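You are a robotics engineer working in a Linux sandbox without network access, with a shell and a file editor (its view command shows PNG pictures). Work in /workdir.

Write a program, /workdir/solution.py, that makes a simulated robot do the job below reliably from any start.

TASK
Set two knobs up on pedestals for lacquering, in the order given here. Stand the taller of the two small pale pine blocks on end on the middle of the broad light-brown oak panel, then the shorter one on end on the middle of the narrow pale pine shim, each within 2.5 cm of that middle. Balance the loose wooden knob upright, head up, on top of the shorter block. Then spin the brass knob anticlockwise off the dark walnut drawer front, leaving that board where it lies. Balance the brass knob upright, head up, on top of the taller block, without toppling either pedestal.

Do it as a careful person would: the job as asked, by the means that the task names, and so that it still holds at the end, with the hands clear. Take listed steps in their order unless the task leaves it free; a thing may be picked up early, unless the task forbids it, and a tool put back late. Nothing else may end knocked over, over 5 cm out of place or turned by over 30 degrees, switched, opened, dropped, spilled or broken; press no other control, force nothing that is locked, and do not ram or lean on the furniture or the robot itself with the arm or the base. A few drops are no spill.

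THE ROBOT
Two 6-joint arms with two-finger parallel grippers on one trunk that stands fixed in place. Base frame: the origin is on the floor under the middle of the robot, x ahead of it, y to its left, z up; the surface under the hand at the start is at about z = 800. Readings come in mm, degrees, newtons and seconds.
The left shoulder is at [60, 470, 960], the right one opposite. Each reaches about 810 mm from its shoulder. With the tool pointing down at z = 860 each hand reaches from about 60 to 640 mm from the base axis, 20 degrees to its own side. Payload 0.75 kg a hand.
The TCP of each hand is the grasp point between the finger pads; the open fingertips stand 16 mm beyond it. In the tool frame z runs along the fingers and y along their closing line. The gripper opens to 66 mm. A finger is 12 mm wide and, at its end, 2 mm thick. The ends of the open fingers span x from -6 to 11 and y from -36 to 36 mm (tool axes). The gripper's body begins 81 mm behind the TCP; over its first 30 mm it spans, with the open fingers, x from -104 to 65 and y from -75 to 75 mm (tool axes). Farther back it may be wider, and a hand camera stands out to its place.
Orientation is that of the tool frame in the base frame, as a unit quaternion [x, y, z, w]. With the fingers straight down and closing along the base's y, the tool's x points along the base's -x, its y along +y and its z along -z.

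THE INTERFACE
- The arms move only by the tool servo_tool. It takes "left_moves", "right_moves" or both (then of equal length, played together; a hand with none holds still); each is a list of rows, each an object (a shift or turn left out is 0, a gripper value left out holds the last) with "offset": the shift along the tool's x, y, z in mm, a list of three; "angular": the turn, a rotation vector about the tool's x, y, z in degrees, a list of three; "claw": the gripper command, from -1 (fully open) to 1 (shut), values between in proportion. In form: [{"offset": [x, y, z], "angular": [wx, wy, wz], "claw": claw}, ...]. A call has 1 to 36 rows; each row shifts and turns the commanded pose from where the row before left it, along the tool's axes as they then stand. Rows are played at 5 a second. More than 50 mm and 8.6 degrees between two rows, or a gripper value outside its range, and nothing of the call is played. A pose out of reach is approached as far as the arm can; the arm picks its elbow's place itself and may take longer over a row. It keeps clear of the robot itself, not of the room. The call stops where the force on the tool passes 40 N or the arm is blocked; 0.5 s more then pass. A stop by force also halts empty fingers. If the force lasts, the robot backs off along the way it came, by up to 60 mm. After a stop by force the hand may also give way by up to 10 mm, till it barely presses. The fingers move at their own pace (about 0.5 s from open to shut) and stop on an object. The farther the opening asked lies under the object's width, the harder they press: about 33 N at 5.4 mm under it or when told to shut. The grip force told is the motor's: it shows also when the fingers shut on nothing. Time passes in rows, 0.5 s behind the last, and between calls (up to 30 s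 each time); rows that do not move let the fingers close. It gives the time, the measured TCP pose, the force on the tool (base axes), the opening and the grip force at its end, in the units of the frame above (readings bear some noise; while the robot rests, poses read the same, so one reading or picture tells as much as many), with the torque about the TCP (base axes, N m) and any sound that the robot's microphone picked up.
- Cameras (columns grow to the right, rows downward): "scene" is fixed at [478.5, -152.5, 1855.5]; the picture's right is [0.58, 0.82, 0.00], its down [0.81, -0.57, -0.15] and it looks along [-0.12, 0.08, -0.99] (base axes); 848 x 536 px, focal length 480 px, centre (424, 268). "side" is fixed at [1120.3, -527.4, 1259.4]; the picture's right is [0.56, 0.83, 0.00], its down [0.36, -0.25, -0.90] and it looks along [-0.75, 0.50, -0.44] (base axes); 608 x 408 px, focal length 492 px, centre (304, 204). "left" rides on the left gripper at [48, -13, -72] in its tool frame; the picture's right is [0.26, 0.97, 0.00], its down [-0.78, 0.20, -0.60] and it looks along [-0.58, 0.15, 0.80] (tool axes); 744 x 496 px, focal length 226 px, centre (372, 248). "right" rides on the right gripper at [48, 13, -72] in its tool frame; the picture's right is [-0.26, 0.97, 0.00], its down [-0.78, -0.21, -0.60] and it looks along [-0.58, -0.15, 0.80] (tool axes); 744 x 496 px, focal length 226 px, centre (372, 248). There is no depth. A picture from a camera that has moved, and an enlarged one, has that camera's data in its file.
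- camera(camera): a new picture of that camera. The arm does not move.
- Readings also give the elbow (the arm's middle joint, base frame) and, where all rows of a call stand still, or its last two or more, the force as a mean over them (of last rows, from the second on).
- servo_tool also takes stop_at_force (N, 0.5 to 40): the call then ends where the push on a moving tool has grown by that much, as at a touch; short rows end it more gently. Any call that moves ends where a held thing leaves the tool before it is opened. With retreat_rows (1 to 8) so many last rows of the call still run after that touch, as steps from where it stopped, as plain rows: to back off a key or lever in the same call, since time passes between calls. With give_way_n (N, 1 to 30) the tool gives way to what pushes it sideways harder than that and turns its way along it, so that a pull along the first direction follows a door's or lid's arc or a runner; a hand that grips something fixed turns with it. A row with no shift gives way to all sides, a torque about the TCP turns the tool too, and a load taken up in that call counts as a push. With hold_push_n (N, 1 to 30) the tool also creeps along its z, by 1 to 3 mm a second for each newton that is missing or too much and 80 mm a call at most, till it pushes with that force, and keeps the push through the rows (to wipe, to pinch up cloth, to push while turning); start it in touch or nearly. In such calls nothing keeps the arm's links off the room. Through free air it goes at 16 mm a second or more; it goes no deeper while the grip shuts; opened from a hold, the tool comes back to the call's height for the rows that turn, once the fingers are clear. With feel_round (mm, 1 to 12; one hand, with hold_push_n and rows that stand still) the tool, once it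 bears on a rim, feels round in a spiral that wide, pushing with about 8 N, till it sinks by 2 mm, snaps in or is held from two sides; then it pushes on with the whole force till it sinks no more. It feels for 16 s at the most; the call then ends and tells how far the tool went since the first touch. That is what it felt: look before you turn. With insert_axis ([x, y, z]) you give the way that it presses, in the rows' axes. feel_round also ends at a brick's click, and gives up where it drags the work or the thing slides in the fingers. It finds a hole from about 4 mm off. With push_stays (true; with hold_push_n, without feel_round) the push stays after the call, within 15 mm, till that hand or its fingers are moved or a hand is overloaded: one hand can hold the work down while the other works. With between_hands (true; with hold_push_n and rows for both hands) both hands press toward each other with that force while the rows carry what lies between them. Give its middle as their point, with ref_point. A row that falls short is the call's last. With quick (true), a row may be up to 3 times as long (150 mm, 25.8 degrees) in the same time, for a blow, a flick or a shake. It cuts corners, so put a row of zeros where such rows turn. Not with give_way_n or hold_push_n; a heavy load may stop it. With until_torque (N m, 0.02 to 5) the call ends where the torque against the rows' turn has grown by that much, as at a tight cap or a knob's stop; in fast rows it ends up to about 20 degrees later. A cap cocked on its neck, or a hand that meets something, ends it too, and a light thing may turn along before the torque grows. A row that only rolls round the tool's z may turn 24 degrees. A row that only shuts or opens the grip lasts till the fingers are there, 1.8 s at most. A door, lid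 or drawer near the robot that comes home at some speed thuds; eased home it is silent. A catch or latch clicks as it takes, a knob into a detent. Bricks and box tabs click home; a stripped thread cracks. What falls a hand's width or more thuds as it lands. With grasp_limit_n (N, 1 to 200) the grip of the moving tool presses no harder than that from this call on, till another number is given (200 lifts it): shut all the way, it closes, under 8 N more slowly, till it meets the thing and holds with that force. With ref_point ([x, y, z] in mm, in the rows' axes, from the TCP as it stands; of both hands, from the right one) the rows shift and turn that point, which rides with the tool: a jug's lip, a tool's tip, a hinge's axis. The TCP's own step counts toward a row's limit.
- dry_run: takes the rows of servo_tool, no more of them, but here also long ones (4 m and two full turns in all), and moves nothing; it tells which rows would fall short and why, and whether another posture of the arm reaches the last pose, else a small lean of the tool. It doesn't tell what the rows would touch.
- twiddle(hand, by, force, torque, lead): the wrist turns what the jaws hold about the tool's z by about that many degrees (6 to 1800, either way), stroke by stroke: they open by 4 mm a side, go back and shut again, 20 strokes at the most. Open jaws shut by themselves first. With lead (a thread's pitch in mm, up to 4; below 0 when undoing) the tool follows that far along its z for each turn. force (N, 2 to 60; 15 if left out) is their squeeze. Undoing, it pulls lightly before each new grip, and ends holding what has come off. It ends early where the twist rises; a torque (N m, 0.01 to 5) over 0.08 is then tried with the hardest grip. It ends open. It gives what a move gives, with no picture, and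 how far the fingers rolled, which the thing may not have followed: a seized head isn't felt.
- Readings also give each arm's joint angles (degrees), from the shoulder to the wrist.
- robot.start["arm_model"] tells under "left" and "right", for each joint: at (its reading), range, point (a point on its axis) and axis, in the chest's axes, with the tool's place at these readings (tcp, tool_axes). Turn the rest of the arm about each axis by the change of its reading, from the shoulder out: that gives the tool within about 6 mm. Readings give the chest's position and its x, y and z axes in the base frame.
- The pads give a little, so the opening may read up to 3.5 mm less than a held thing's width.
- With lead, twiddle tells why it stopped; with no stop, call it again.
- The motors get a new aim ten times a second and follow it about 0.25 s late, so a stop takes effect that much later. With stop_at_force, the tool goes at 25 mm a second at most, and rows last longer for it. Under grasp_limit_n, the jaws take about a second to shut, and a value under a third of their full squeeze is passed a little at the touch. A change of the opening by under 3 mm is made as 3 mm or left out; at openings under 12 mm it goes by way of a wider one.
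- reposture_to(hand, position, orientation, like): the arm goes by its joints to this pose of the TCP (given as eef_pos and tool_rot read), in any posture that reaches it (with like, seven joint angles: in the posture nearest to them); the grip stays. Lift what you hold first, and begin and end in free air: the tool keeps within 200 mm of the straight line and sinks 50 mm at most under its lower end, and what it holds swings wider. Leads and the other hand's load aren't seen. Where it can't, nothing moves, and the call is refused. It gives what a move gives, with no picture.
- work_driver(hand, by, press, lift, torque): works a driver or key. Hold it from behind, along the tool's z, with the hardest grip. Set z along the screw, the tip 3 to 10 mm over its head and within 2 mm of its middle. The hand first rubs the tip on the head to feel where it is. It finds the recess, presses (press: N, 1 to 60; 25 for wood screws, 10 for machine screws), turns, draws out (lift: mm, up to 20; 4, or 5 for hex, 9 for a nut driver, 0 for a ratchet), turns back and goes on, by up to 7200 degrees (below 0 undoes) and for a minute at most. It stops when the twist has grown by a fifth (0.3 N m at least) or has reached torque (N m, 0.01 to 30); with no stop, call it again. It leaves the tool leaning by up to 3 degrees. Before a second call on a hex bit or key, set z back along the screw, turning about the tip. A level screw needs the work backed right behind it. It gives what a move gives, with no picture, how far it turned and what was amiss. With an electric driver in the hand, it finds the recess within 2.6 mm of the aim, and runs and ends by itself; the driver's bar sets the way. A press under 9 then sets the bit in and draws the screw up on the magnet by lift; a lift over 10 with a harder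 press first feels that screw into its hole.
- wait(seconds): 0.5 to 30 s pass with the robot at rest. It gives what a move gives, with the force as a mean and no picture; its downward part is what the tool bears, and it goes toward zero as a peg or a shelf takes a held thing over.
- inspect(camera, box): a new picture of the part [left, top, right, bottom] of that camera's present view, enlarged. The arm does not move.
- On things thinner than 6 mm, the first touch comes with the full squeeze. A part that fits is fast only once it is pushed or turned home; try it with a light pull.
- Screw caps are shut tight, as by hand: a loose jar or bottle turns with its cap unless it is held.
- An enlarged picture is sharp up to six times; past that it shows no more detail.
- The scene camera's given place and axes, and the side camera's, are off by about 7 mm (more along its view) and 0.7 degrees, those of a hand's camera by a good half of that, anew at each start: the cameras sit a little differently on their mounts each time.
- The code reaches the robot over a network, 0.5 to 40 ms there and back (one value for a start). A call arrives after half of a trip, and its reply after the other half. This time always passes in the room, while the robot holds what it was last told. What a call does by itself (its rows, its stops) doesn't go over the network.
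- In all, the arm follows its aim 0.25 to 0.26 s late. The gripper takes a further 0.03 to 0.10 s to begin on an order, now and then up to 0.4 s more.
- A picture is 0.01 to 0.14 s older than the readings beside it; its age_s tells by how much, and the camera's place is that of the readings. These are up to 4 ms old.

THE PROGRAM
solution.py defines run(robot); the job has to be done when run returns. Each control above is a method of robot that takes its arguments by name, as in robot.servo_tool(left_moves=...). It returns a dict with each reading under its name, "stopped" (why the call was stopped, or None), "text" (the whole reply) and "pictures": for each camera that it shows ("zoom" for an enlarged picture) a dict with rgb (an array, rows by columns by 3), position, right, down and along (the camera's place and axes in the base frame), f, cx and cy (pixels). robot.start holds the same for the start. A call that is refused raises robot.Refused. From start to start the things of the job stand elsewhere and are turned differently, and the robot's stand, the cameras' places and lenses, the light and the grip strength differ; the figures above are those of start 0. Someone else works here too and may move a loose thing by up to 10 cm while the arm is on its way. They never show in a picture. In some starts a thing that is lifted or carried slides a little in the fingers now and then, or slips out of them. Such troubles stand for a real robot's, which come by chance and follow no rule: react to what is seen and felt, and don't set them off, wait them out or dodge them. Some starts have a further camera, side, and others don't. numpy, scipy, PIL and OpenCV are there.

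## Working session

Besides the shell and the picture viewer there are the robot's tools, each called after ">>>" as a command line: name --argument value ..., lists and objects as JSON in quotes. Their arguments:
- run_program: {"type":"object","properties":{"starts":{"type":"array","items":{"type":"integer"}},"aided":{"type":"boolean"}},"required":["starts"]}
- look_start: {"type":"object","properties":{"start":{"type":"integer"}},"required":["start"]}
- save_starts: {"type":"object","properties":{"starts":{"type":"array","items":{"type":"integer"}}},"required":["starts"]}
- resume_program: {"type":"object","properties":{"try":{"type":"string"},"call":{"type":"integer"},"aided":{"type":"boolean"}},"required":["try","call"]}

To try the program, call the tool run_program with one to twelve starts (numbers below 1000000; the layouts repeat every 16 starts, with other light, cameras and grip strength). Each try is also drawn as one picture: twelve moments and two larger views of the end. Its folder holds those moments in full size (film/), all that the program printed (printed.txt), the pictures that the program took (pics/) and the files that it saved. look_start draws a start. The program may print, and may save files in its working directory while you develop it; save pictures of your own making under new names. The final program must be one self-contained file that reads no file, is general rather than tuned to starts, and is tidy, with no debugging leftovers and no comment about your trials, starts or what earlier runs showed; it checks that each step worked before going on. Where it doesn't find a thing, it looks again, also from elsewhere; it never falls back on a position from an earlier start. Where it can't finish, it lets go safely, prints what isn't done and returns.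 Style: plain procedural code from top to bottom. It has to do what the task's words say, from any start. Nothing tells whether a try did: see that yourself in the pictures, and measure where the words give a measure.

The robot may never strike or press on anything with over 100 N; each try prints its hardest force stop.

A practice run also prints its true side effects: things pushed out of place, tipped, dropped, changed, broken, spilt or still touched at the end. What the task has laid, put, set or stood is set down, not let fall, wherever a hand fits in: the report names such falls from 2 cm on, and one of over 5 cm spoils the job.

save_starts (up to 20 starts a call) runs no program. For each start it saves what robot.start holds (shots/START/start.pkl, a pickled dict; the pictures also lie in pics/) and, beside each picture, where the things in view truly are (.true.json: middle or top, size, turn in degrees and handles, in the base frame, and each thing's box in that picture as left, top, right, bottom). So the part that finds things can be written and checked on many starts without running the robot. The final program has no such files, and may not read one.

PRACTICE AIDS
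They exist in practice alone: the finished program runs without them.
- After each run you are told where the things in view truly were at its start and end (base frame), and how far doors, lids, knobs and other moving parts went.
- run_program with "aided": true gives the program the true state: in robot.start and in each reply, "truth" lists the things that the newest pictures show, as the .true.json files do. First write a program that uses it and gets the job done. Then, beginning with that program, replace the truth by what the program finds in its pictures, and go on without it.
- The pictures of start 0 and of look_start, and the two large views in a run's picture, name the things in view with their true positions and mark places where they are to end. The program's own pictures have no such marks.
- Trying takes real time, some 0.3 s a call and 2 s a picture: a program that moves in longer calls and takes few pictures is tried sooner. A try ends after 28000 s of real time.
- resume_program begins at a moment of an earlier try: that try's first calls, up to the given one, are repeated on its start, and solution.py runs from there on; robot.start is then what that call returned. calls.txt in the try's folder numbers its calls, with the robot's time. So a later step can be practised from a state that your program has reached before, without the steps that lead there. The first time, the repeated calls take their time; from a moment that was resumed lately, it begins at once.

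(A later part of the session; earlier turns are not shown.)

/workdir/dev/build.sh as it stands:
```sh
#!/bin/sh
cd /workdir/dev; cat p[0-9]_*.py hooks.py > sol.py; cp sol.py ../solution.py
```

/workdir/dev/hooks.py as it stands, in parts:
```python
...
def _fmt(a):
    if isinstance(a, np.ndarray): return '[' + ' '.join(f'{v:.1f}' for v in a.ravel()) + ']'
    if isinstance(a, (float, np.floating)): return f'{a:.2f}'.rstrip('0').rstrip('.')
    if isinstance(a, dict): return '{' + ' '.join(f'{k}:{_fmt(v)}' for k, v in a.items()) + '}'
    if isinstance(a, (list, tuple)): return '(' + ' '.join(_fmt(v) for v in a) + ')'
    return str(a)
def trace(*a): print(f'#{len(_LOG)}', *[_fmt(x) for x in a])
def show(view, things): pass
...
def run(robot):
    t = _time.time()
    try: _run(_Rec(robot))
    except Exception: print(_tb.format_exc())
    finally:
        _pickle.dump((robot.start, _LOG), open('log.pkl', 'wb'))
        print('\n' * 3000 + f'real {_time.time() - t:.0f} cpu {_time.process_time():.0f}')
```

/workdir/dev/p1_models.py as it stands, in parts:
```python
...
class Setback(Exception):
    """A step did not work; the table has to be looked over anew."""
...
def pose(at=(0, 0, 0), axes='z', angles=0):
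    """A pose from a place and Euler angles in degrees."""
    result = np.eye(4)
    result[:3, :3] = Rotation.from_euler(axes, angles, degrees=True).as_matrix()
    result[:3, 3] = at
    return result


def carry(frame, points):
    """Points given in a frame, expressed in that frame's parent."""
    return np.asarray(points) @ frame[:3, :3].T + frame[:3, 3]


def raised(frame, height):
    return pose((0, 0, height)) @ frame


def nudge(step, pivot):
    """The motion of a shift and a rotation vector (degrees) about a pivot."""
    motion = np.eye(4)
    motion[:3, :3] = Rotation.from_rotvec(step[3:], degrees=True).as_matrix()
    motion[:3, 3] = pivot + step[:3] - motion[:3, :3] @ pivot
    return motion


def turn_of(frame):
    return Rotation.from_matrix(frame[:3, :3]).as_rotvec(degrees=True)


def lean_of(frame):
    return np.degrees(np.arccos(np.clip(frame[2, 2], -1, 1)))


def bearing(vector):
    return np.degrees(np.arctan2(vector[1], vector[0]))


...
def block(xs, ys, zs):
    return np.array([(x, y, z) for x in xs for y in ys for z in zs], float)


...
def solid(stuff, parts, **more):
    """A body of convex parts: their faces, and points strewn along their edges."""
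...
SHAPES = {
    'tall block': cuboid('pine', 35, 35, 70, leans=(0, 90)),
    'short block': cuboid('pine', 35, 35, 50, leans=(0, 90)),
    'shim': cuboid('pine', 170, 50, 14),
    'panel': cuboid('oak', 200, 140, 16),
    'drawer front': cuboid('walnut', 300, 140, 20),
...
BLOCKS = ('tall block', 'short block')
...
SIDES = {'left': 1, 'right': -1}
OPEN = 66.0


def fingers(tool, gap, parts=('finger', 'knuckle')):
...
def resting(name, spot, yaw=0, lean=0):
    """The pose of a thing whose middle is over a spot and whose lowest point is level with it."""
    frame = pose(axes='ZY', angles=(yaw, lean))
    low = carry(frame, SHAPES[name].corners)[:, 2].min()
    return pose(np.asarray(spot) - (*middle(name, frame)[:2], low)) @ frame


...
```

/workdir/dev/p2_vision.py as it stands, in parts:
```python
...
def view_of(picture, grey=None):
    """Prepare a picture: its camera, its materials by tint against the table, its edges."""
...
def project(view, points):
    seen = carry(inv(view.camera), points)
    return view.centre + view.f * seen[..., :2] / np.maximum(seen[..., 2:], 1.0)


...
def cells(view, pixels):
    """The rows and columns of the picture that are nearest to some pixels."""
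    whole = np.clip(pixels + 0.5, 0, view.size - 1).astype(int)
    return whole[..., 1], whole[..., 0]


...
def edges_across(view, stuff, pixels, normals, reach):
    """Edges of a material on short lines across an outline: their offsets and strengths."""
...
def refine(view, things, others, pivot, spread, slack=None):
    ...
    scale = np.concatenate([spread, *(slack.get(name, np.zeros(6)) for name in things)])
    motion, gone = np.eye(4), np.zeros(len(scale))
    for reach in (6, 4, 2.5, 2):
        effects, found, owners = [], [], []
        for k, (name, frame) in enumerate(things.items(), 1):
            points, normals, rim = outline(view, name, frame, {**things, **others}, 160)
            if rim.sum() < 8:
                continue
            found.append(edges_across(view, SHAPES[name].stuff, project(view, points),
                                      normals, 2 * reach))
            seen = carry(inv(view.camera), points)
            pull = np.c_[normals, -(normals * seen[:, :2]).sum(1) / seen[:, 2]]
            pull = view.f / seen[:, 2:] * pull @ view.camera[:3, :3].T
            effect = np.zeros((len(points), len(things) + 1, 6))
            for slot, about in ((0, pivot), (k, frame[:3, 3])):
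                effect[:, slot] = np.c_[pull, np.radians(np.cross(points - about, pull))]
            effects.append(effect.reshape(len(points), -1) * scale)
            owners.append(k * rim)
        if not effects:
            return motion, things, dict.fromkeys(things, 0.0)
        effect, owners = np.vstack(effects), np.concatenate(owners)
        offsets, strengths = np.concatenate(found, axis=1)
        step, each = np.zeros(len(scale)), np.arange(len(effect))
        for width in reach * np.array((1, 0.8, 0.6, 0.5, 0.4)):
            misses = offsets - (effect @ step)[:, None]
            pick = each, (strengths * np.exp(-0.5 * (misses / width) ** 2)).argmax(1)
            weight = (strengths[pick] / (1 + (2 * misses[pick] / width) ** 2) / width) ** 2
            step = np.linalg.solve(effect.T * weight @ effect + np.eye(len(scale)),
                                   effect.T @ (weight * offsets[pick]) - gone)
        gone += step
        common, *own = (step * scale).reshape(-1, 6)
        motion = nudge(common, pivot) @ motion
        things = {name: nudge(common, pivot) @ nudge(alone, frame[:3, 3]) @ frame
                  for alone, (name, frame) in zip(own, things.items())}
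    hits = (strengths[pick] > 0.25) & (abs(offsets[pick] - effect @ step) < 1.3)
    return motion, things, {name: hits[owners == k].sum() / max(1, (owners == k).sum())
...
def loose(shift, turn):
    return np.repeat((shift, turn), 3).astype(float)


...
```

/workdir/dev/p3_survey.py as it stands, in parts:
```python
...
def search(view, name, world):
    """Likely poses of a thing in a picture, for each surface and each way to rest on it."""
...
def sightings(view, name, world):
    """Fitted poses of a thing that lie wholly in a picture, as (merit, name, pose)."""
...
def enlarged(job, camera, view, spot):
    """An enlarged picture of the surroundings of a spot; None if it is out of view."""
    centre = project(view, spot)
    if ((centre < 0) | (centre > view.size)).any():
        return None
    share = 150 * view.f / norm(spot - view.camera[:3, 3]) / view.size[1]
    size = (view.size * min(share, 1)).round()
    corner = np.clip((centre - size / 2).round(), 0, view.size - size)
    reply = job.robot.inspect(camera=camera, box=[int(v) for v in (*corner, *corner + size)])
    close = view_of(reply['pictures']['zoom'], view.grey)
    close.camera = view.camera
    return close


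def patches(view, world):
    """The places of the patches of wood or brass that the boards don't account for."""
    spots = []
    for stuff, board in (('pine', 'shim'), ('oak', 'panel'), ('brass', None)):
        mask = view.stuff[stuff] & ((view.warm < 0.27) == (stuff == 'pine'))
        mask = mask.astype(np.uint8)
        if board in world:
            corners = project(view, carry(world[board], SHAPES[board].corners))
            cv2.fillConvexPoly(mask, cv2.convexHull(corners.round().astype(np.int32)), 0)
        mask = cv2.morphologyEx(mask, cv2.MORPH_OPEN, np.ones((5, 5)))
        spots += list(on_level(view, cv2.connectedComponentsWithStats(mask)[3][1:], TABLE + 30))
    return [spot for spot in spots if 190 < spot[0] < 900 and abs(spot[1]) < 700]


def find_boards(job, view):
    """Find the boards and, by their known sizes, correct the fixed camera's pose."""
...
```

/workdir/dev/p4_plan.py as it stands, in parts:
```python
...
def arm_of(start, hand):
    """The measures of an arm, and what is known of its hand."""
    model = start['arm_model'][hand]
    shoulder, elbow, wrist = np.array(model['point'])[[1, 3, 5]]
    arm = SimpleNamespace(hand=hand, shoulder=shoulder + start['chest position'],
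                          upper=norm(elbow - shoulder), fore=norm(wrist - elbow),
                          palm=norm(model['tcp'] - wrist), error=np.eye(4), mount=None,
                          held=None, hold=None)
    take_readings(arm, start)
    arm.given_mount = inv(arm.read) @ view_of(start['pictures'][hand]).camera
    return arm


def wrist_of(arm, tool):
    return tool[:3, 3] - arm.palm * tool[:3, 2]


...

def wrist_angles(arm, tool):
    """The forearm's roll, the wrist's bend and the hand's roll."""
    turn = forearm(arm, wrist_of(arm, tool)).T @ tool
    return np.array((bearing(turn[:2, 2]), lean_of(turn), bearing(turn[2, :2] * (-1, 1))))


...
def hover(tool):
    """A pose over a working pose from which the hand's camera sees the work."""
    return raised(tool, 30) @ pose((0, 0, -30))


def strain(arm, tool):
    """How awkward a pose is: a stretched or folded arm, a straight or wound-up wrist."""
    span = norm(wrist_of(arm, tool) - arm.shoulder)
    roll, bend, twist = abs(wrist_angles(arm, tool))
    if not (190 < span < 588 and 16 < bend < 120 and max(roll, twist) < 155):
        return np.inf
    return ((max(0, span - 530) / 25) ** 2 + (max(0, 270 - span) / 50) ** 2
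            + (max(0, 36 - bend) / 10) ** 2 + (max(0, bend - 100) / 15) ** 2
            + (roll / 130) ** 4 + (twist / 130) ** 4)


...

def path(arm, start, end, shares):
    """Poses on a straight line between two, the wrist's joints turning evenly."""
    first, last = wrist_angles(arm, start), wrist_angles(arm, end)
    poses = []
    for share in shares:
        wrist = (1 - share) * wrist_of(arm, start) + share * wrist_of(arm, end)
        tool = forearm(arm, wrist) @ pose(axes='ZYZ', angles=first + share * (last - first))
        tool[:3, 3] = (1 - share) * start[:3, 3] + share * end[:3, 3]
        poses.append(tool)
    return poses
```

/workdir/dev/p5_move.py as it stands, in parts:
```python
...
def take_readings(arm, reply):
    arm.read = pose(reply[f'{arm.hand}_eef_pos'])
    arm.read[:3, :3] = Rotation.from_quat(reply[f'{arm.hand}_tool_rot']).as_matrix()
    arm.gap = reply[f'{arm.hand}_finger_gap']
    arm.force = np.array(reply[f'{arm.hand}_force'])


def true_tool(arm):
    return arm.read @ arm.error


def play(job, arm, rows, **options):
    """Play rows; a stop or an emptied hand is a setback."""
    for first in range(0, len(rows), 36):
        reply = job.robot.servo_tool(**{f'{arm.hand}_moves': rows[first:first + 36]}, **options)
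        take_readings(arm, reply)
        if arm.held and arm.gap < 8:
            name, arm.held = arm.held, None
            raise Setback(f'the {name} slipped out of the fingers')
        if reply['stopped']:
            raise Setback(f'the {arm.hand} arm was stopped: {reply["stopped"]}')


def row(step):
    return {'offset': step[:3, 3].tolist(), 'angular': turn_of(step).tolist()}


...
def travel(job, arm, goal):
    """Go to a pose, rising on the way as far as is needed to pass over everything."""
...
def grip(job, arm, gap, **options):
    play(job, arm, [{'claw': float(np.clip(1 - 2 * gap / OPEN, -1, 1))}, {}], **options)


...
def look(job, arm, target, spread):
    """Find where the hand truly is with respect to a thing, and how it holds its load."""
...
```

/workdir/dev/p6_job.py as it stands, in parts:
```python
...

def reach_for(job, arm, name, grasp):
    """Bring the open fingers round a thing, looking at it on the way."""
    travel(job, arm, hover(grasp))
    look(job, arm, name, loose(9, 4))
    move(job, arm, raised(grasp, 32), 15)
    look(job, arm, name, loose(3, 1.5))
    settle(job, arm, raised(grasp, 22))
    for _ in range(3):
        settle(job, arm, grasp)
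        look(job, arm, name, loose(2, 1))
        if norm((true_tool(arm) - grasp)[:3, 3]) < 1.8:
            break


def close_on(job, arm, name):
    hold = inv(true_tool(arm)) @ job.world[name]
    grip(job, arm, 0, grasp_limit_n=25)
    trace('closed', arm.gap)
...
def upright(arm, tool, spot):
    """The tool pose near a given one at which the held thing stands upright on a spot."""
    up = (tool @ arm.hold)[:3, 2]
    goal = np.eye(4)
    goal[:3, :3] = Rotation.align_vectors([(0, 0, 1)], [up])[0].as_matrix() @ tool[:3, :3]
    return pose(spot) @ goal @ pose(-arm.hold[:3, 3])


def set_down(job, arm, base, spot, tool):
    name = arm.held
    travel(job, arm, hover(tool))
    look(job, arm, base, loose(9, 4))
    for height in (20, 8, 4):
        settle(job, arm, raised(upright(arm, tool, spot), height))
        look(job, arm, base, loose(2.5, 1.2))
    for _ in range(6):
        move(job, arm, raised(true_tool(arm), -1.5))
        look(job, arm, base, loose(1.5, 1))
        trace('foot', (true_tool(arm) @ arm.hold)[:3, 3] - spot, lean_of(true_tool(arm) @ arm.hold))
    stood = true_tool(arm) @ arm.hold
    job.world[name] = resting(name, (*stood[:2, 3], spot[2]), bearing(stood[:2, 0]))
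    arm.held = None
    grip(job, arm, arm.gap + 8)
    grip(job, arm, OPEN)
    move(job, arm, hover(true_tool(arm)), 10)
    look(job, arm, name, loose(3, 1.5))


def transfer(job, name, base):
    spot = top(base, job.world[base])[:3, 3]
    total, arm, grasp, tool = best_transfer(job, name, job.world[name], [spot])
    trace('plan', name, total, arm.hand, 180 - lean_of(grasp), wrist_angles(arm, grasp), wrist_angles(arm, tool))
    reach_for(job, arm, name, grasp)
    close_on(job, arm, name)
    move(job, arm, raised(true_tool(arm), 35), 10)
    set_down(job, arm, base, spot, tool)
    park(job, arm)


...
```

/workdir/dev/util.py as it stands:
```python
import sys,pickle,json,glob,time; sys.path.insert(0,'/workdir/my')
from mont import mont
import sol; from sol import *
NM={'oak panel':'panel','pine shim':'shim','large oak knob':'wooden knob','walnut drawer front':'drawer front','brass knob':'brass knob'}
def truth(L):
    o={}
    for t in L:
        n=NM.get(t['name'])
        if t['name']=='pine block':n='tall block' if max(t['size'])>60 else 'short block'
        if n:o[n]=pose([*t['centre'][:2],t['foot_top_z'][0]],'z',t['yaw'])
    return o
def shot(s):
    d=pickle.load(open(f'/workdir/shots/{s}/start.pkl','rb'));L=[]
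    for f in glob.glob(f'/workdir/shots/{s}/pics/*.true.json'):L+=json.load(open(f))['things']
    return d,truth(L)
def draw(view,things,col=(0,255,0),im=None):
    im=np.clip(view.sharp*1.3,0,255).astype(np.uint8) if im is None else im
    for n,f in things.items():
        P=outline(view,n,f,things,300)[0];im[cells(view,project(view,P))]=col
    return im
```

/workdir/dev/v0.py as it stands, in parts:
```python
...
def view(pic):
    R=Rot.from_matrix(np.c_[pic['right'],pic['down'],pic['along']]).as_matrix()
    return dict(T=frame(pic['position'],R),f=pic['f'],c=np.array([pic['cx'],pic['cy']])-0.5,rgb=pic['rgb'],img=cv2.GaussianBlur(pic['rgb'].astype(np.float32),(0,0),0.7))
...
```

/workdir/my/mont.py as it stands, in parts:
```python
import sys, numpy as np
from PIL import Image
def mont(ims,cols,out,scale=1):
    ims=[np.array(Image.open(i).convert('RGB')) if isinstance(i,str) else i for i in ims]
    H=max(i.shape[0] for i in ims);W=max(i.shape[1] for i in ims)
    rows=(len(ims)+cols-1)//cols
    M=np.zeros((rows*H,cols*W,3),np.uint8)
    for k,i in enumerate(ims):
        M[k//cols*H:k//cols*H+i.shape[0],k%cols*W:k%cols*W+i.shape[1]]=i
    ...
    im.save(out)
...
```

```bash
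cd /workdir/dev; cat >> util.py <<'EOF'
def fk(m,q):
    T=np.eye(4)
    for i in range(7):
        T=T@nudge(np.r_[0,0,0,np.array(m['axis'][i])*(q[i]-m['at'][i])],np.array(m['point'][i]))
    E=pose(m['tcp']);E[:3,:3]=Rotation.from_matrix(np.array(m['tool_axes']).T).as_matrix()
    return pose((0,0,960))@T@E
def ik(m,T,q):
    from scipy.optimize import least_squares
    f=lambda q:(lambda D:np.r_[D[:3,3],turn_of(D)*3,q[2]])(inv(T)@fk(m,q))
    return least_squares(f,q).x
def rd(r,h):
    T=pose(r[h+'_eef_pos']);T[:3,:3]=Rotation.from_quat(r[h+'_tool_rot']).as_matrix();return T
def load(run):return pickle.load(open(f'/workdir/runs/{run}/log.pkl','rb'))
EOF
cat > t9.py <<'EOF'
from util import *
st,L=load('004_start5');cmd={h:rd(st,h) for h in SIDES};qp={h:np.array(st[h+'_joint angles']) for h in SIDES};J=[0,1,3,4,5,6]
for i,(n,k,r) in enumerate(L,1):
    if n=='servo_tool':
        h='left' if 'left_moves' in k else 'right';m=st['arm_model'][h]
        for w in k[h+'_moves']:cmd[h]=cmd[h]@nudge(np.r_[w.get('offset',[0,0,0]),w.get('angular',[0,0,0])].astype(float),np.zeros(3))
        q=np.array(r[h+'_joint angles']);qc=ik(m,cmd[h],q)
        if i<31 or 97<i<118:trace(i,h[0],'dcmd',(qc-qp[h])[J],'lag',(q-qc)[J],'xyz',(rd(r,h)-cmd[h])[:3,3],'fk',(fk(m,q)-rd(r,h))[:3,3])
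        qp[h]=qc
st,L=load('004_start0');d,th=shot(0);ims=[]
v0=view_of(L[6][2]['pictures']['scene'])
for n,k,r in L[7:]:
    v=view_of(r['pictures']['zoom'],v0.grey);im=r['pictures']['zoom']['rgb'].copy();im[cells(v,v.edges)]=0;ims.append(im)
mont(ims[:6],3,'/workdir/my/a.png',.6)
EOF
python3 t9.py | cut -c4-
```

```text
1 l dcmd [-24.6 -8.9 25.4 -0.0 -17.3 -64.6] lag [-0.2 0.9 -0.1 0.5 0.5 -0.2] xyz [-0.0 0.1 -5.8] fk [-0.1 -0.1 -0.4]
3 l dcmd [-57.4 -32.3 34.3 0.7 -3.0 -7.5] lag [-0.4 1.1 0.2 1.2 0.1 -0.8] xyz [0.7 -1.6 -6.0] fk [0.3 -0.2 0.2]
4 r dcmd [-12.8 13.1 3.9 0.0 -17.6 -52.7] lag [0.1 -0.5 0.1 0.2 0.3 0.2] xyz [-2.3 -0.1 3.0] fk [-0.0 -0.2 0.3]
6 r dcmd [-56.5 -30.9 33.9 -0.2 -2.9 -6.6] lag [-0.4 1.3 -0.3 0.9 -0.1 -0.6] xyz [3.3 0.2 -4.7] fk [0.1 -0.2 0.5]
13 r dcmd [53.1 7.1 14.3 -1.1 -21.3 -1.6] lag [-0.2 -1.0 0.7 0.3 0.6 -0.0] xyz [-5.0 -3.0 1.1] fk [0.4 -0.0 0.2]
15 r dcmd [-0.9 5.9 0.9 1.9 -6.7 0.8] lag [0.2 -0.7 -0.2 -0.2 0.6 -0.1] xyz [-0.4 0.8 4.0] fk [-0.1 -0.4 0.1]
17 r dcmd [-0.4 0.9 2.0 0.4 -2.2 0.1] lag [0.2 -1.0 -0.1 -0.0 0.1 -0.0] xyz [0.6 2.0 5.1] fk [0.3 -0.4 -0.0]
18 r dcmd [-0.1 0.2 -0.1 -0.2 0.5 -0.0] lag [0.3 -0.9 0.0 0.2 -0.2 -0.0] xyz [-0.1 2.6 3.7] fk [0.6 -0.2 0.2]
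19 r dcmd [-0.0 -0.2 -0.1 -0.3 0.2 0.0] lag [0.2 -0.7 0.1 0.5 -0.0 -0.3] xyz [-1.0 2.1 2.5] fk [0.1 -0.0 0.1]
20 r dcmd [0.2 -0.2 -0.1 -0.3 -0.1 0.3] lag [0.0 -0.5 0.2 0.4 0.1 -0.3] xyz [-1.7 0.3 1.2] fk [0.1 0.2 0.2]
21 r dcmd [0.1 -0.2 -0.1 0.3 -0.1 0.0] lag [-0.1 -0.3 0.3 0.1 0.4 -0.4] xyz [-2.2 -1.3 0.1] fk [-0.3 -0.3 0.0]
22 r dcmd [0.1 2.9 1.7 0.3 -5.1 -0.1] lag [0.3 -0.6 -0.3 -0.2 0.3 0.4] xyz [1.9 2.0 4.2] fk [-0.5 -0.3 -0.1]
23 r dcmd [-0.2 0.3 0.7 0.1 -0.0 -0.8] lag [0.3 -0.9 -0.0 0.2 0.2 0.1] xyz [0.3 2.2 4.5] fk [-0.1 -0.2 -0.2]
24 r dcmd [-0.1 0.3 -0.2 -0.2 -0.1 0.3] lag [0.1 -1.2 0.2 0.4 0.1 -0.5] xyz [-0.7 1.3 4.5] fk [0.2 0.0 0.2]
25 r dcmd [0.3 0.3 -0.4 -0.4 0.2 0.7] lag [-0.2 -0.9 0.5 0.3 -0.1 -0.2] xyz [-1.6 -1.3 2.0] fk [0.1 0.1 0.3]
26 r dcmd [0.2 -0.2 -0.4 0.3 0.3 -0.4] lag [-0.3 -0.6 0.5 -0.1 -0.1 0.2] xyz [-1.4 -2.8 0.6] fk [0.3 -0.0 0.3]
28 r dcmd [0.1 -0.2 -0.1 0.2 -0.1 -0.0] lag [-0.1 -0.4 0.6 -0.2 0.1 0.0] xyz [-2.4 -2.7 -0.6] fk [-0.1 -0.3 0.2]
29 r dcmd [-0.1 -0.3 0.0 -0.0 -0.0 0.4] lag [-0.2 -0.1 0.5 0.5 0.1 -0.7] xyz [-3.3 -1.3 -1.8] fk [0.2 -0.1 0.4]
30 r dcmd [-0.0 -0.3 0.0 -0.6 0.0 0.5] lag [-0.1 0.2 0.4 0.4 0.1 -0.7] xyz [-3.2 -1.6 -2.8] fk [0.0 -0.0 0.2]
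98 l dcmd [0.0 0.0 0.0 0.0 -0.0 -0.0] lag [0.3 0.9 0.1 0.3 0.1 -0.1] xyz [-3.9 -0.6 -7.0] fk [-0.3 -0.2 0.2]
99 l dcmd [0.0 -4.9 -1.0 -4.6 2.3 7.1] lag [0.2 1.2 0.5 0.3 0.1 -0.2] xyz [-4.9 0.9 -10.5] fk [-0.2 0.1 -0.1]
100 l dcmd [0.0 -2.6 -0.9 -2.5 1.6 3.9] lag [0.2 1.6 0.1 0.2 0.2 -0.1] xyz [-3.0 -0.2 -11.0] fk [-0.2 -0.2 -0.1]
101 l dcmd [1.3 28.1 -52.8 -92.0 -18.4 153.8] lag [0.1 -0.2 0.0 1.0 0.7 -0.5] xyz [-2.8 -1.0 0.4] fk [0.1 0.1 0.0]
103 l dcmd [-4.5 10.9 -10.6 18.1 -1.0 -15.6] lag [0.2 -0.1 -0.1 1.1 0.6 -0.3] xyz [-2.6 -2.7 -0.2] fk [-0.1 -0.2 0.5]
104 l dcmd [-0.0 -0.6 1.2 -0.5 -0.5 0.2] lag [0.2 0.5 -0.5 1.1 0.8 -0.4] xyz [-2.4 -2.4 -5.0] fk [-0.3 -0.6 0.5]
105 l dcmd [0.0 -0.6 0.4 0.1 -0.2 0.1] lag [0.2 1.1 -0.8 1.3 0.9 -0.6] xyz [-3.0 -2.6 -10.8] fk [0.0 -0.6 0.8]
106 l dcmd [0.0 -0.5 0.1 -0.5 -0.0 0.4] lag [0.1 1.6 -0.2 0.6 0.3 0.2] xyz [-3.2 -0.9 -19.1] fk [0.2 0.7 -0.1]
107 l dcmd [0.0 -0.5 -0.5 0.8 0.6 -1.0] lag [0.0 2.1 0.2 0.9 0.5 -0.2] xyz [-5.5 0.7 -29.2] fk [0.2 0.4 0.2]
109 l dcmd [0.2 0.0 1.4 -2.9 -4.7 3.1] lag [-0.2 2.1 -0.8 1.3 0.9 -0.7] xyz [-2.0 1.0 -22.8] fk [0.3 0.6 -0.0]
110 l dcmd [0.2 -0.2 1.6 -0.5 -0.9 0.7] lag [-0.1 1.9 0.3 0.6 -0.2 0.1] xyz [-2.9 2.4 -26.1] fk [0.1 0.0 0.5]
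111 l dcmd [0.0 0.1 -1.1 0.8 1.2 -0.8] lag [-0.2 1.8 0.5 1.1 -0.1 -0.3] xyz [-3.7 2.2 -25.8] fk [-0.0 0.4 -0.2]
113 l dcmd [0.2 2.7 -8.1 3.1 9.7 -3.0] lag [-0.3 -0.4 0.8 1.1 -0.2 -0.4] xyz [-1.4 0.9 -0.6] fk [0.1 0.8 -0.3]
114 l dcmd [-0.0 1.9 0.4 -0.1 -0.2 0.3] lag [0.1 -0.2 0.3 0.6 0.1 0.1] xyz [-1.8 -0.9 -0.2] fk [-0.1 -0.3 -0.1]
115 l dcmd [-0.2 -0.2 0.6 0.6 -0.5 -0.6] lag [0.1 0.1 -0.4 1.5 0.4 -0.7] xyz [-2.0 -3.4 -0.6] fk [-0.0 -0.1 0.1]
116 l dcmd [-0.0 -0.4 0.8 -1.1 -0.4 0.9] lag [0.0 0.5 -0.7 1.7 0.7 -0.9] xyz [-1.9 -3.4 -3.3] fk [0.2 0.5 -0.0]
117 l dcmd [0.0 -0.4 0.3 -0.1 -0.1 0.2] lag [-0.0 0.9 -0.9 0.9 0.8 -0.1] xyz [-1.0 -1.4 -6.5] fk [0.1 0.4 0.1]
```

View /workdir/my/a.png

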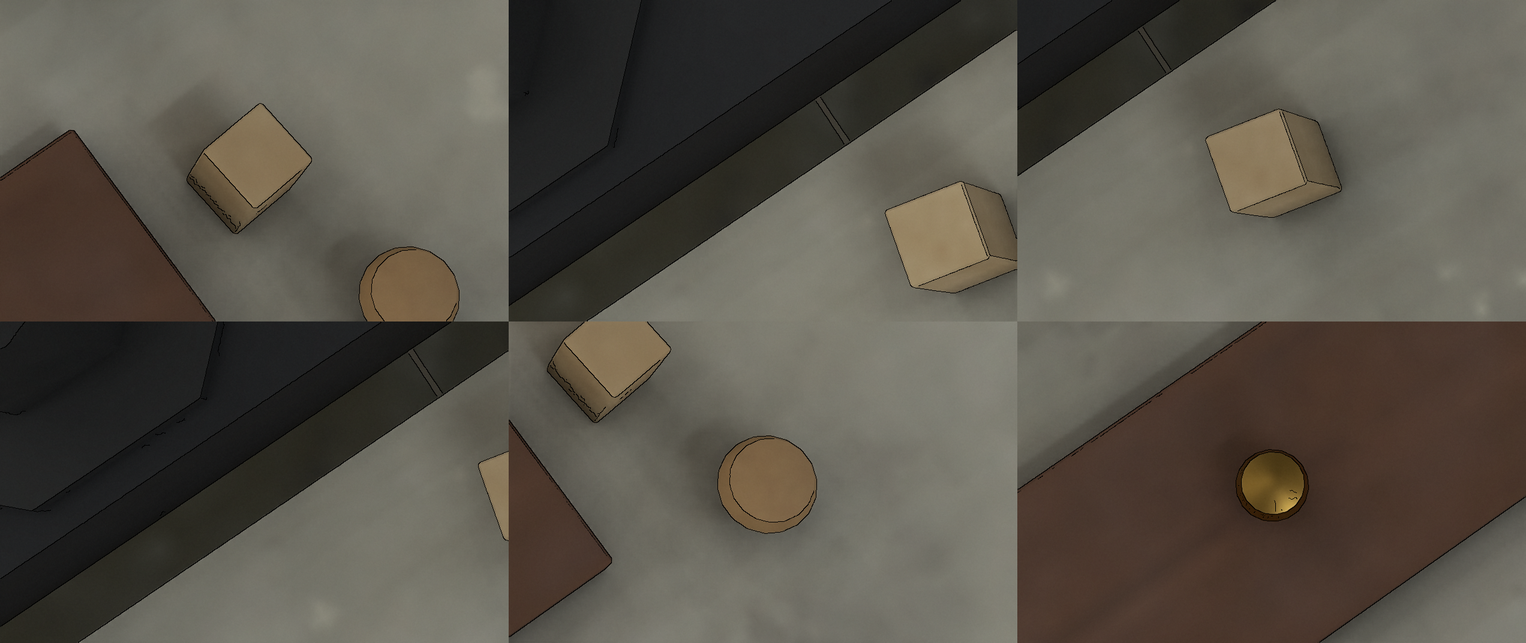

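```bash
cd /workdir/dev; cat > ed.py <<'EOF'
import re
def sub(f,a,b):
    s=open(f).read(); assert s.count(a)==1,(f,a,s.count(a)); open(f,'w').write(s.replace(a,b))
def fn(f,name,new):
    s=open(f).read(); m=re.search(rf'^def {name}\(.*?(?=^\S|\Z)',s[:],re.S|re.M)
    i=m.start(); m2=re.compile(r'\n\n\n(?=\S)|\n*\Z').search(s,i)
    new=new.strip('\n')
    open(f,'w').write(s[:i]+(new+s[m2.start():] if new else s[m2.end():]))
EOF
python3 - <<'EOF'
from ed import *
fn('p1_models.py','cuboid','''
def cuboid(stuff, length, width, height, leans=(0,), chamfer=1.0):
    size = np.array((length, width, height), float)
    corners = np.vstack([block(*zip(-half, half)) for half in size / 2 - chamfer * (1 - np.eye(3))])
    return solid(stuff, [corners + (0, 0, height / 2)], size=size, leans=leans, round=False)
''')
sub('hooks.py',"def trace(*a): print(f'#{len(_LOG)}', *[_fmt(x) for x in a])","_OUT = [None]\ndef trace(*a): print(f'#{len(_LOG)}', *[_fmt(x) for x in a], file=_OUT[0], flush=True)")
sub('hooks.py',"    except Exception: print(_tb.format_exc())\n","    except Exception:\n        trace(_tb.format_exc()); raise\n")
sub('hooks.py',"    t = _time.time()\n","    t = _time.time(); _OUT[0] = open('trace.txt', 'w')\n")
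sub('hooks.py',"'\\n' * 3000 + ","")
EOF
./build.sh; cat > t10.py <<'EOF'
from util import *
for run,idx in(('004_start0',(6,7,9)),('004_start5',(6,7,8,9,10,11))):
    st,L=load(run);v0=view_of(L[idx[0]][2]['pictures']['scene']);job=SimpleNamespace(world={});W=find_boards(job,v0)
    for c in(.05,.6,.8,1,1.2,1.5,2):
        o=[]
        for n,h in(('tall block',70),('short block',50)):SHAPES[n]=cuboid('pine',35,35,h,(0,90),c)
        for i in idx[1:]:
            v=view_of(L[i][2]['pictures']['zoom'],v0.grey);v.camera=v0.camera
            o+=[(i,n[:5],m,round(lean_of(f))) for nn in BLOCKS for m,n,f in sightings(v,nn,W) if m>.4]
        trace(c,o)
EOF
python3 t10.py
```

```text
#0 board drawer front 0.84
#0 board panel 0.98
#0 board shim 0.94
#0 0.05 ((7 short 0.49 0) (7 short 0.54 90) (9 tall  0.42 0))
#0 0.6 ((7 short 0.52 0) (9 tall  0.54 0))
#0 0.8 ((7 short 0.79 0) (9 tall  0.58 0))
#0 1 ((7 short 0.98 0) (9 tall  0.79 0))
#0 1.2 ((7 short 0.89 0) (9 tall  0.88 0))
#0 1.5 ((7 short 0.97 0) (9 tall  0.95 0))
#0 2 ((7 short 0.68 0) (9 tall  0.76 0))
#0 board drawer front 1
#0 board panel 1
#0 board shim 1
#0 0.05 ((7 tall  0.79 0) (7 short 0.62 90) (8 short 0.54 0) (8 short 0.44 90))
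#0 0.6 ((7 tall  0.81 0) (7 short 0.45 90) (8 short 0.92 0))
#0 0.8 ((7 tall  0.87 0) (7 short 0.41 0) (7 short 0.57 90) (8 short 1 0))
#0 1 ((7 tall  1 0) (7 short 0.48 90) (8 short 1 0))
#0 1.2 ((7 tall  0.98 0) (7 short 0.57 0) (8 short 1 0))
#0 1.5 ((7 tall  0.59 0) (7 short 0.57 0) (7 short 0.45 90) (8 short 1 0))
#0 2 ((7 tall  0.53 0) (8 short 0.71 0))
```

```bash
cd /workdir/dev; python3 - <<'EOF'
from ed import *
sub('p1_models.py','chamfer=1.0','chamfer=1.2')
sub('p2_vision.py','''            found.append(edges_across(view, SHAPES[name].stuff, project(view, points),
                                      normals, 2 * reach))
            seen = carry(inv(view.camera), points)
''','''            offsets, strengths = edges_across(view, SHAPES[name].stuff, project(view, points),
                                              normals, 2 * reach)
            seen = carry(inv(view.camera), points)
            unit = np.maximum(1, 0.45 * view.f / seen[:, 2:])
            found.append((offsets / unit, strengths))
''')
sub('p2_vision.py',"pull = view.f / seen[:, 2:] * pull","pull = view.f / seen[:, 2:] / unit * pull")
sub('p2_vision.py',"/ width) ** 2\n            step","/ width) ** 2\n            weight[owners == 0] *= 0.15\n            step")
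sub('p3_survey.py',"share = 150","share = 190")
sub('p3_survey.py',"((view.warm < 0.27) == (stuff == 'pine'))","((view.warm < 0.27) == (stuff == 'pine')) & ~view.stuff['black']")
fn('p4_plan.py','forearm','''
def joints_of(arm, tool):
    """Waist, shoulder, elbow, forearm roll, wrist bend and hand roll, with the elbow up."""
    line = wrist_of(arm, tool) - arm.shoulder
    span = norm(line)
    inner, outer = (np.degrees(np.arccos(min(1, (a * a + span * span - b * b) / (2 * a * span))))
                    for a, b in ((arm.upper, arm.fore), (arm.fore, arm.upper)))
    slope = np.degrees(np.arccos(line[2] / span))
    turn = pose(axes='ZY', angles=(bearing(line), slope + outer)).T @ tool
    return np.array((bearing(line), slope - inner, inner + outer, bearing(turn[:2, 2]),
                     lean_of(turn), bearing(turn[2, :2] * (-1, 1))))
''')
fn('p4_plan.py','wrist_angles','''
def tool_of(arm, joints):
    return (pose(arm.shoulder, 'ZY', joints[:2]) @ pose((0, 0, arm.upper), 'y', joints[2])
            @ pose((0, 0, arm.fore), 'ZYZ', joints[3:]) @ pose((0, 0, arm.palm)))
''')
sub('p4_plan.py',"abs(wrist_angles(arm, tool))","abs(joints_of(arm, tool)[3:])")
fn('p4_plan.py','path','''
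def path(arm, start, end, shares):
    """Poses on a straight line between two, turning as if the joints turned evenly."""
    first, last = joints_of(arm, start), joints_of(arm, end)
    poses = [tool_of(arm, first + share * (last - first)) for share in shares]
    for share, tool in zip(shares, poses):
        tool[:3, 3] = (1 - share) * start[:3, 3] + share * end[:3, 3]
    return poses
''')
sub('p4_plan.py',"held=None, hold=None)\n    take_readings(arm, start)\n","held=None, hold=None, sag=np.zeros(6))\n    take_readings(arm, start)\n    arm.command = arm.read\n")
sub('p1_models.py',"OPEN = 66.0\n","OPEN = 66.0\nFRICTION = np.array((0.2, 1.1, 0.3, 0.3, 0.2, 0.25))  # degrees by which each joint trails\n")
fn('p5_move.py','play','''
def play(job, arm, rows, **options):
    """Play rows; a stop or an emptied hand is a setback."""
    for first in range(0, len(rows), 36):
        reply = job.robot.servo_tool(**{f'{arm.hand}_moves': rows[first:first + 36]}, **options)
        take_readings(arm, reply)
        if reply['stopped']:
            arm.command = arm.read
        if arm.held and arm.gap < 8:
            name, arm.held = arm.held, None
            raise Setback(f'the {name} slipped out of the fingers')
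        if reply['stopped']:
            raise Setback(f'the {arm.hand} arm was stopped: {reply["stopped"]}')
''')
fn('p5_move.py','move','''
def commands_for(arm, track):
    """Commands that lead each joint along a track by as much as its friction holds it back."""
    lead = joints_of(arm, arm.command) - track[0]
    commands = [arm.command]
    for before, after in zip(track, track[1:]):
        wanted = arm.sag + FRICTION * np.sign(after - before)
        lead = lead + np.clip(wanted - lead, -5 * abs(after - before), 5 * abs(after - before))
        commands.append(tool_of(arm, after + lead))
    return commands


def move(job, arm, goal, pace=30.0):
    """Move the true tool straight to a pose, easing in and out; pace is in mm a row."""
    end = goal @ inv(arm.error)
    count = int(1.5 * norm((end - arm.read)[:3, 3]) / pace) + 1
    while True:
        shares = 0.5 - 0.5 * np.cos(np.linspace(0, np.pi, count + 1))
        track = [joints_of(arm, tool) for tool in path(arm, arm.read, end, shares)]
        commands = commands_for(arm, track)
        rows = [row(inv(a) @ b) for a, b in zip(commands, commands[1:])]
        if all(norm(r['offset']) < 49 and norm(r['angular']) < 8.3 for r in rows):
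            break
        count += 1
    arm.command = commands[-1]
    play(job, arm, rows + [{}])
    reached = joints_of(arm, arm.read)
    last = reached - track[max(0, count - 4)]
    sliding_on = (abs(last) > 0.5) & (last * (track[-1] - track[-2]) > 0)
    sag = joints_of(arm, arm.command) - reached - FRICTION * np.sign(last)
    trace('move', arm.hand[0], len(rows), goal[:3, 3], 'miss', (true_tool(arm) - goal)[:3, 3], norm(turn_of(inv(goal) @ true_tool(arm))), 'F', arm.force, 'g', arm.gap)
    trace('joints', arm.hand[0], np.sign(last) * sliding_on, joints_of(arm, arm.command) - reached, arm.sag, reached)
    arm.sag += 0.6 * sliding_on * np.clip(sag - arm.sag, -1, 1)
''')
fn('p5_move.py','settle','')
fn('p6_job.py','reach_for','''
def reach_for(job, arm, name, grasp):
    """Bring the open fingers round a thing, looking at it on the way."""
    travel(job, arm, hover(grasp))
    look(job, arm, name, loose(9, 4))
    move(job, arm, raised(grasp, 32), 15)
    look(job, arm, name, loose(3, 1.5))
    move(job, arm, raised(grasp, 14), 10)
    look(job, arm, name, loose(2, 1))
    for _ in range(5):
        move(job, arm, grasp, 8)
        look(job, arm, name, loose(2, 1))
        miss = (inv(grasp) @ true_tool(arm))[:3, 3]
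        trace('AT grasp', miss)
        if norm(miss / (2, 2, 3)) < 1:
            break
''')
fn('p6_job.py','set_down','''
def set_down(job, arm, base, spot, tool):
    name = arm.held
    travel(job, arm, hover(tool))
    look(job, arm, base, loose(9, 4))
    height = 24
    for _ in range(12):
        move(job, arm, raised(upright(arm, tool, spot), height), 10)
        look(job, arm, base, loose(2.5, 1.2))
        foot = true_tool(arm) @ arm.hold
        miss = foot[:3, 3] - spot
        trace('AT foot', height, miss, lean_of(foot))
        aimed = norm(miss[:2]) < (2.5 if miss[2] > 5 else 4) and lean_of(foot) < 3
        if miss[2] > 16:
            height = 10
        elif not aimed:
            height = miss[2] if miss[2] > 6 else 12
        elif miss[2] > 1:
            height = min(height, 0) - 1
        else:
            break
    job.world[name] = resting(name, (*foot[:2, 3], spot[2]), bearing(foot[:2, 0]))
    arm.held = None
    grip(job, arm, arm.gap + 8)
    grip(job, arm, OPEN)
    move(job, arm, hover(true_tool(arm)), 10)
    look(job, arm, name, loose(3, 1.5))
''')
sub('p6_job.py',"wrist_angles(arm, grasp), wrist_angles(arm, tool)","joints_of(arm, grasp), joints_of(arm, tool)")
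EOF
./build.sh; python3 t10.py | grep '#0 1'
```

```text
#0 1 ((7 tall  0.48 0) (7 short 1 0) (7 short 0.56 90) (9 tall  1 0) (9 short 0.59 0))
#0 1.2 ((7 tall  0.48 0) (7 short 1 0) (7 short 0.52 90) (9 tall  1 0) (9 short 0.49 0))
#0 1.5 ((7 tall  0.48 0) (7 short 0.98 0) (7 short 0.52 90) (9 tall  1 0) (9 short 0.48 0))
#0 1 ((7 tall  1 0) (7 tall  0.57 90) (7 short 0.65 0) (7 short 0.59 90) (8 tall  0.57 0) (8 short 1 0) (8 short 0.41 90))
#0 1.2 ((7 tall  1 0) (7 tall  0.52 90) (7 short 0.64 0) (7 short 0.56 90) (8 tall  0.55 0) (8 short 1 0))
#0 1.5 ((7 tall  0.98 0) (7 tall  0.53 90) (7 short 0.69 0) (8 tall  0.55 0) (8 short 1 0))
```

>>> run_program --starts '[0,5,2]'

```text
start 0: the program ran to its end; ended at 237 s after 116 calls; force stops 0; side effects: knob front was pushed out of place; knob front/cap is still touched; picture: runs/005_start0/film.png
truly, at the start (base frame, mm): pine block middle [282.0, -327.0, 835.0], turned -104.0 degrees; oak panel middle [548.0, -342.0, 808.0], turned -98.0 degrees; pine block middle [363.0, 182.0, 825.0], turned 95.0 degrees; pine shim middle [683.0, 138.0, 807.0], turned 56.0 degrees; large oak knob middle [452.0, 206.0, 820.0], turned 59.0 degrees; walnut drawer front middle [370.0, -20.0, 810.0], turned -90.0 degrees; brass knob middle [370.0, -20.0, 836.0], turned -90.0 degrees; sanding sleeve middle [447.0, -500.0, 820.0], turned 10.0 degrees
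truly, at the end (base frame, mm): pine block middle [548.0, -342.0, 851.0], turned -166.0 degrees; oak panel middle [548.0, -342.0, 808.0], turned -98.0 degrees; pine block middle [683.0, 138.0, 839.0], turned 46.0 degrees; pine shim middle [683.0, 138.0, 807.0], turned 56.0 degrees; large oak knob middle [683.0, 137.0, 884.0], turned 120.0 degrees; walnut drawer front middle [354.0, -20.0, 827.0], turned -91.0 degrees; brass knob middle [354.0, -20.0, 856.0], turned 108.0 degrees
time_s: 207.6
left_eef_pos: [299.3, 567.7, 1027.9]
left_tool_rot: [-0.051, 0.999, 0.013, 0.009]
left_force: [-0.1, 0.7, 0.5]
left_mean force: [-0.28, -0.19, 0.05]
left_wrist_torque: [0.03, -0.01, 0.02]
left_finger_gap: 65.5
left_grip_force: 0.0
left_joint angles: [-21.4, -19.6, 0.0, 116.2, -1.0, 82.0, -15.5]
left_elbow: [19.0, 454.0, 1263.0]
right_eef_pos: [374.9, -14.5, 837.2]
right_tool_rot: [0.958, 0.279, 0.036, 0.048]
right_force: [2.6, 2.5, 0.6]
right_mean force: [2.05, 2.03, 0.93]
right_wrist_torque: [-0.23, 0.07, 0.01]
right_finger_gap: 65.9
right_grip_force: 0.0
right_joint angles: [57.8, 48.8, 0.0, 56.1, -7.0, 75.6, -153.0]
right_elbow: [201.0, -246.0, 1113.0]
chest position: [0.2, -0.1, 960.0]
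chest axes: [[1.0, 0.0, 0.0], [0.0, 1.0, 0.0], [0.0, 0.0, 1.0]]
fingers rolled: -190.0
strokes: 5
time_s: 235.0
left_eef_pos: [299.3, 567.7, 1027.9]
left_tool_rot: [-0.051, 0.999, 0.013, 0.009]
left_force: [0.3, 0.4, -0.1]
left_wrist_torque: [0.02, -0.02, 0.03]
left_finger_gap: 65.5
left_grip_force: 0.1
left_joint angles: [-21.4, -19.5, 0.0, 116.2, -1.0, 82.0, -15.5]
left_elbow: [19.0, 454.0, 1263.0]
right_eef_pos: [370.8, -12.2, 837.1]
right_tool_rot: [0.927, 0.37, 0.027, 0.048]
right_force: [-4.6, -7.4, 0.2]
right_wrist_torque: [0.22, -0.12, -0.07]
right_finger_gap: 27.7
right_grip_force: 12.7
right_joint angles: [58.1, 49.0, 0.0, 55.8, -6.5, 76.1, -163.9]
right_elbow: [200.1, -244.9, 1112.1]
chest position: [0.2, -0.1, 960.0]
chest axes: [[1.0, 0.0, 0.0], [0.0, 1.0, 0.0], [0.0, 0.0, 1.0]]
fingers rolled: -3.0
strokes: 3
stopped: the arm has no room for the strokes
real 390 cpu 29

start 5: the program ran to its end; ended at 240 s after 129 calls; force stops 0; side effects: knob front is still touched; knob front/cap is still touched; picture: runs/005_start5/film.png
truly, at the start (base frame, mm): pine block middle [286.0, -327.0, 835.0], turned -44.0 degrees; oak panel middle [478.0, -363.0, 808.0], turned 103.0 degrees; pine block middle [327.0, 127.0, 825.0], turned 164.0 degrees; pine shim middle [671.0, 127.0, 807.0], turned 13.0 degrees; large oak knob middle [433.0, 197.0, 820.0], turned -63.0 degrees; walnut drawer front middle [370.0, -70.0, 810.0], turned -90.0 degrees; brass knob middle [370.0, -70.0, 836.0], turned -90.0 degrees
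truly, at the end (base frame, mm): pine block middle [479.0, -361.0, 851.0], turned -75.0 degrees; oak panel middle [478.0, -363.0, 808.0], turned 103.0 degrees; pine block middle [680.0, 127.0, 839.0], turned -105.0 degrees; pine shim middle [671.0, 127.0, 807.0], turned 13.0 degrees; large oak knob middle [679.0, 128.0, 884.0], turned -4.0 degrees; walnut drawer front middle [360.0, -76.0, 825.0], turned -89.0 degrees; brass knob middle [361.0, -75.0, 853.0], turned 65.0 degrees
time_s: 209.1
left_eef_pos: [296.1, 568.5, 1040.6]
left_tool_rot: [-0.14, 0.99, -0.003, 0.027]
left_force: [-0.9, -1.0, 0.2]
left_mean force: [-0.62, -0.12, -0.03]
left_wrist_torque: [-0.02, -0.05, 0.0]
left_finger_gap: 65.7
left_grip_force: 0.0
left_joint angles: [-23.5, -21.3, 0.0, 115.3, 1.2, 83.2, -7.5]
left_elbow: [11.1, 449.1, 1261.0]
right_eef_pos: [365.3, -76.8, 838.5]
right_tool_rot: [0.916, 0.401, -0.016, 0.009]
right_force: [5.3, 6.9, 2.8]
right_mean force: [4.81, 6.56, 1.58]
right_wrist_torque: [-0.34, 0.16, -0.01]
right_finger_gap: 46.2
right_grip_force: 0.0
right_joint angles: [52.2, 37.8, 0.0, 76.2, 0.0, 68.0, -175.1]
right_elbow: [202.1, -287.2, 1160.0]
chest position: [0.0, 0.1, 960.2]
chest axes: [[1.0, 0.0, 0.0], [0.0, 1.0, 0.0], [0.0, 0.0, 1.0]]
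fingers rolled: -153.0
strokes: 7
time_s: 239.0
left_eef_pos: [296.1, 568.5, 1040.4]
left_tool_rot: [-0.141, 0.99, -0.003, 0.026]
left_force: [-0.1, -0.1, -0.4]
left_wrist_torque: [-0.03, 0.02, -0.01]
left_finger_gap: 65.7
left_grip_force: 0.1
left_joint angles: [-23.5, -21.3, 0.0, 115.3, 1.1, 83.2, -7.5]
left_elbow: [11.1, 449.1, 1261.0]
right_eef_pos: [364.9, -77.5, 836.9]
right_tool_rot: [0.913, 0.408, -0.01, 0.017]
right_force: [5.0, 3.4, 0.0]
right_wrist_torque: [-0.08, 0.4, -0.03]
right_finger_gap: 27.7
right_grip_force: 12.7
right_joint angles: [52.6, 37.7, 0.0, 76.8, -1.3, 67.3, -175.1]
right_elbow: [200.0, -286.8, 1160.8]
chest position: [0.0, 0.1, 960.2]
chest axes: [[1.0, 0.0, -0.0001], [0.0, 1.0, 0.0], [0.0001, 0.0, 1.0]]
fingers rolled: -3.0
strokes: 3
stopped: the arm has no room for the strokes
real 403 cpu 28

start 2: the program crashed; ended at 58 s after 42 calls; force stops 0; side effects: none; picture: runs/005_start2/film.png
truly, at the start (base frame, mm): pine block middle [374.0, -308.0, 835.0], turned 158.0 degrees; oak panel middle [669.0, -125.0, 808.0], turned -114.0 degrees; pine block middle [347.0, 214.0, 825.0], turned -99.0 degrees; pine shim middle [690.0, 178.0, 807.0], turned -75.0 degrees; large oak knob middle [483.0, 273.0, 820.0], turned 144.0 degrees; walnut drawer front middle [420.0, -20.0, 810.0], turned -90.0 degrees; brass knob middle [420.0, -20.0, 836.0], turned -90.0 degrees
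truly, at the end (base frame, mm): pine block middle [669.0, -124.0, 851.0], turned -150.0 degrees; oak panel middle [669.0, -125.0, 808.0], turned -114.0 degrees; pine block middle [415.0, 185.0, 825.0], turned -103.0 degrees; pine shim middle [690.0, 178.0, 807.0], turned -75.0 degrees; large oak knob middle [483.0, 273.0, 820.0], turned 144.0 degrees; walnut drawer front middle [420.0, -20.0, 810.0], turned -90.0 degrees; brass knob middle [420.0, -20.0, 836.0], turned -90.0 degrees; sanding sleeve middle [474.0, -628.0, 820.0], turned 35.0 degrees; sanding sleeve middle [497.0, -500.0, 820.0], turned 10.0 degrees
real 106 cpu 11
Traceback (most recent call last):
  File "solution.py", line 975, in run
    try: _run(_Rec(robot))
         ~~~~^^^^^^^^^^^^^
  File "solution.py", line 942, in run
    transfer(job, name, base)
    ~~~~~~~~^^^^^^^^^^^^^^^^^
  File "solution.py", line 910, in transfer
    reach_for(job, arm, name, grasp)
    ~~~~~~~~~^^^^^^^^^^^^^^^^^^^^^^^
  File "solution.py", line 847, in reach_for
    look(job, arm, name, loose(9, 4))
    ~~~~^^^^^^^^^^^^^^^^^^^^^^^^^^^^^
  File "solution.py", line 838, in look
    raise Setback(f'the {target} is not where it was')
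<run_path>.Setback: the short block is not where it was
```

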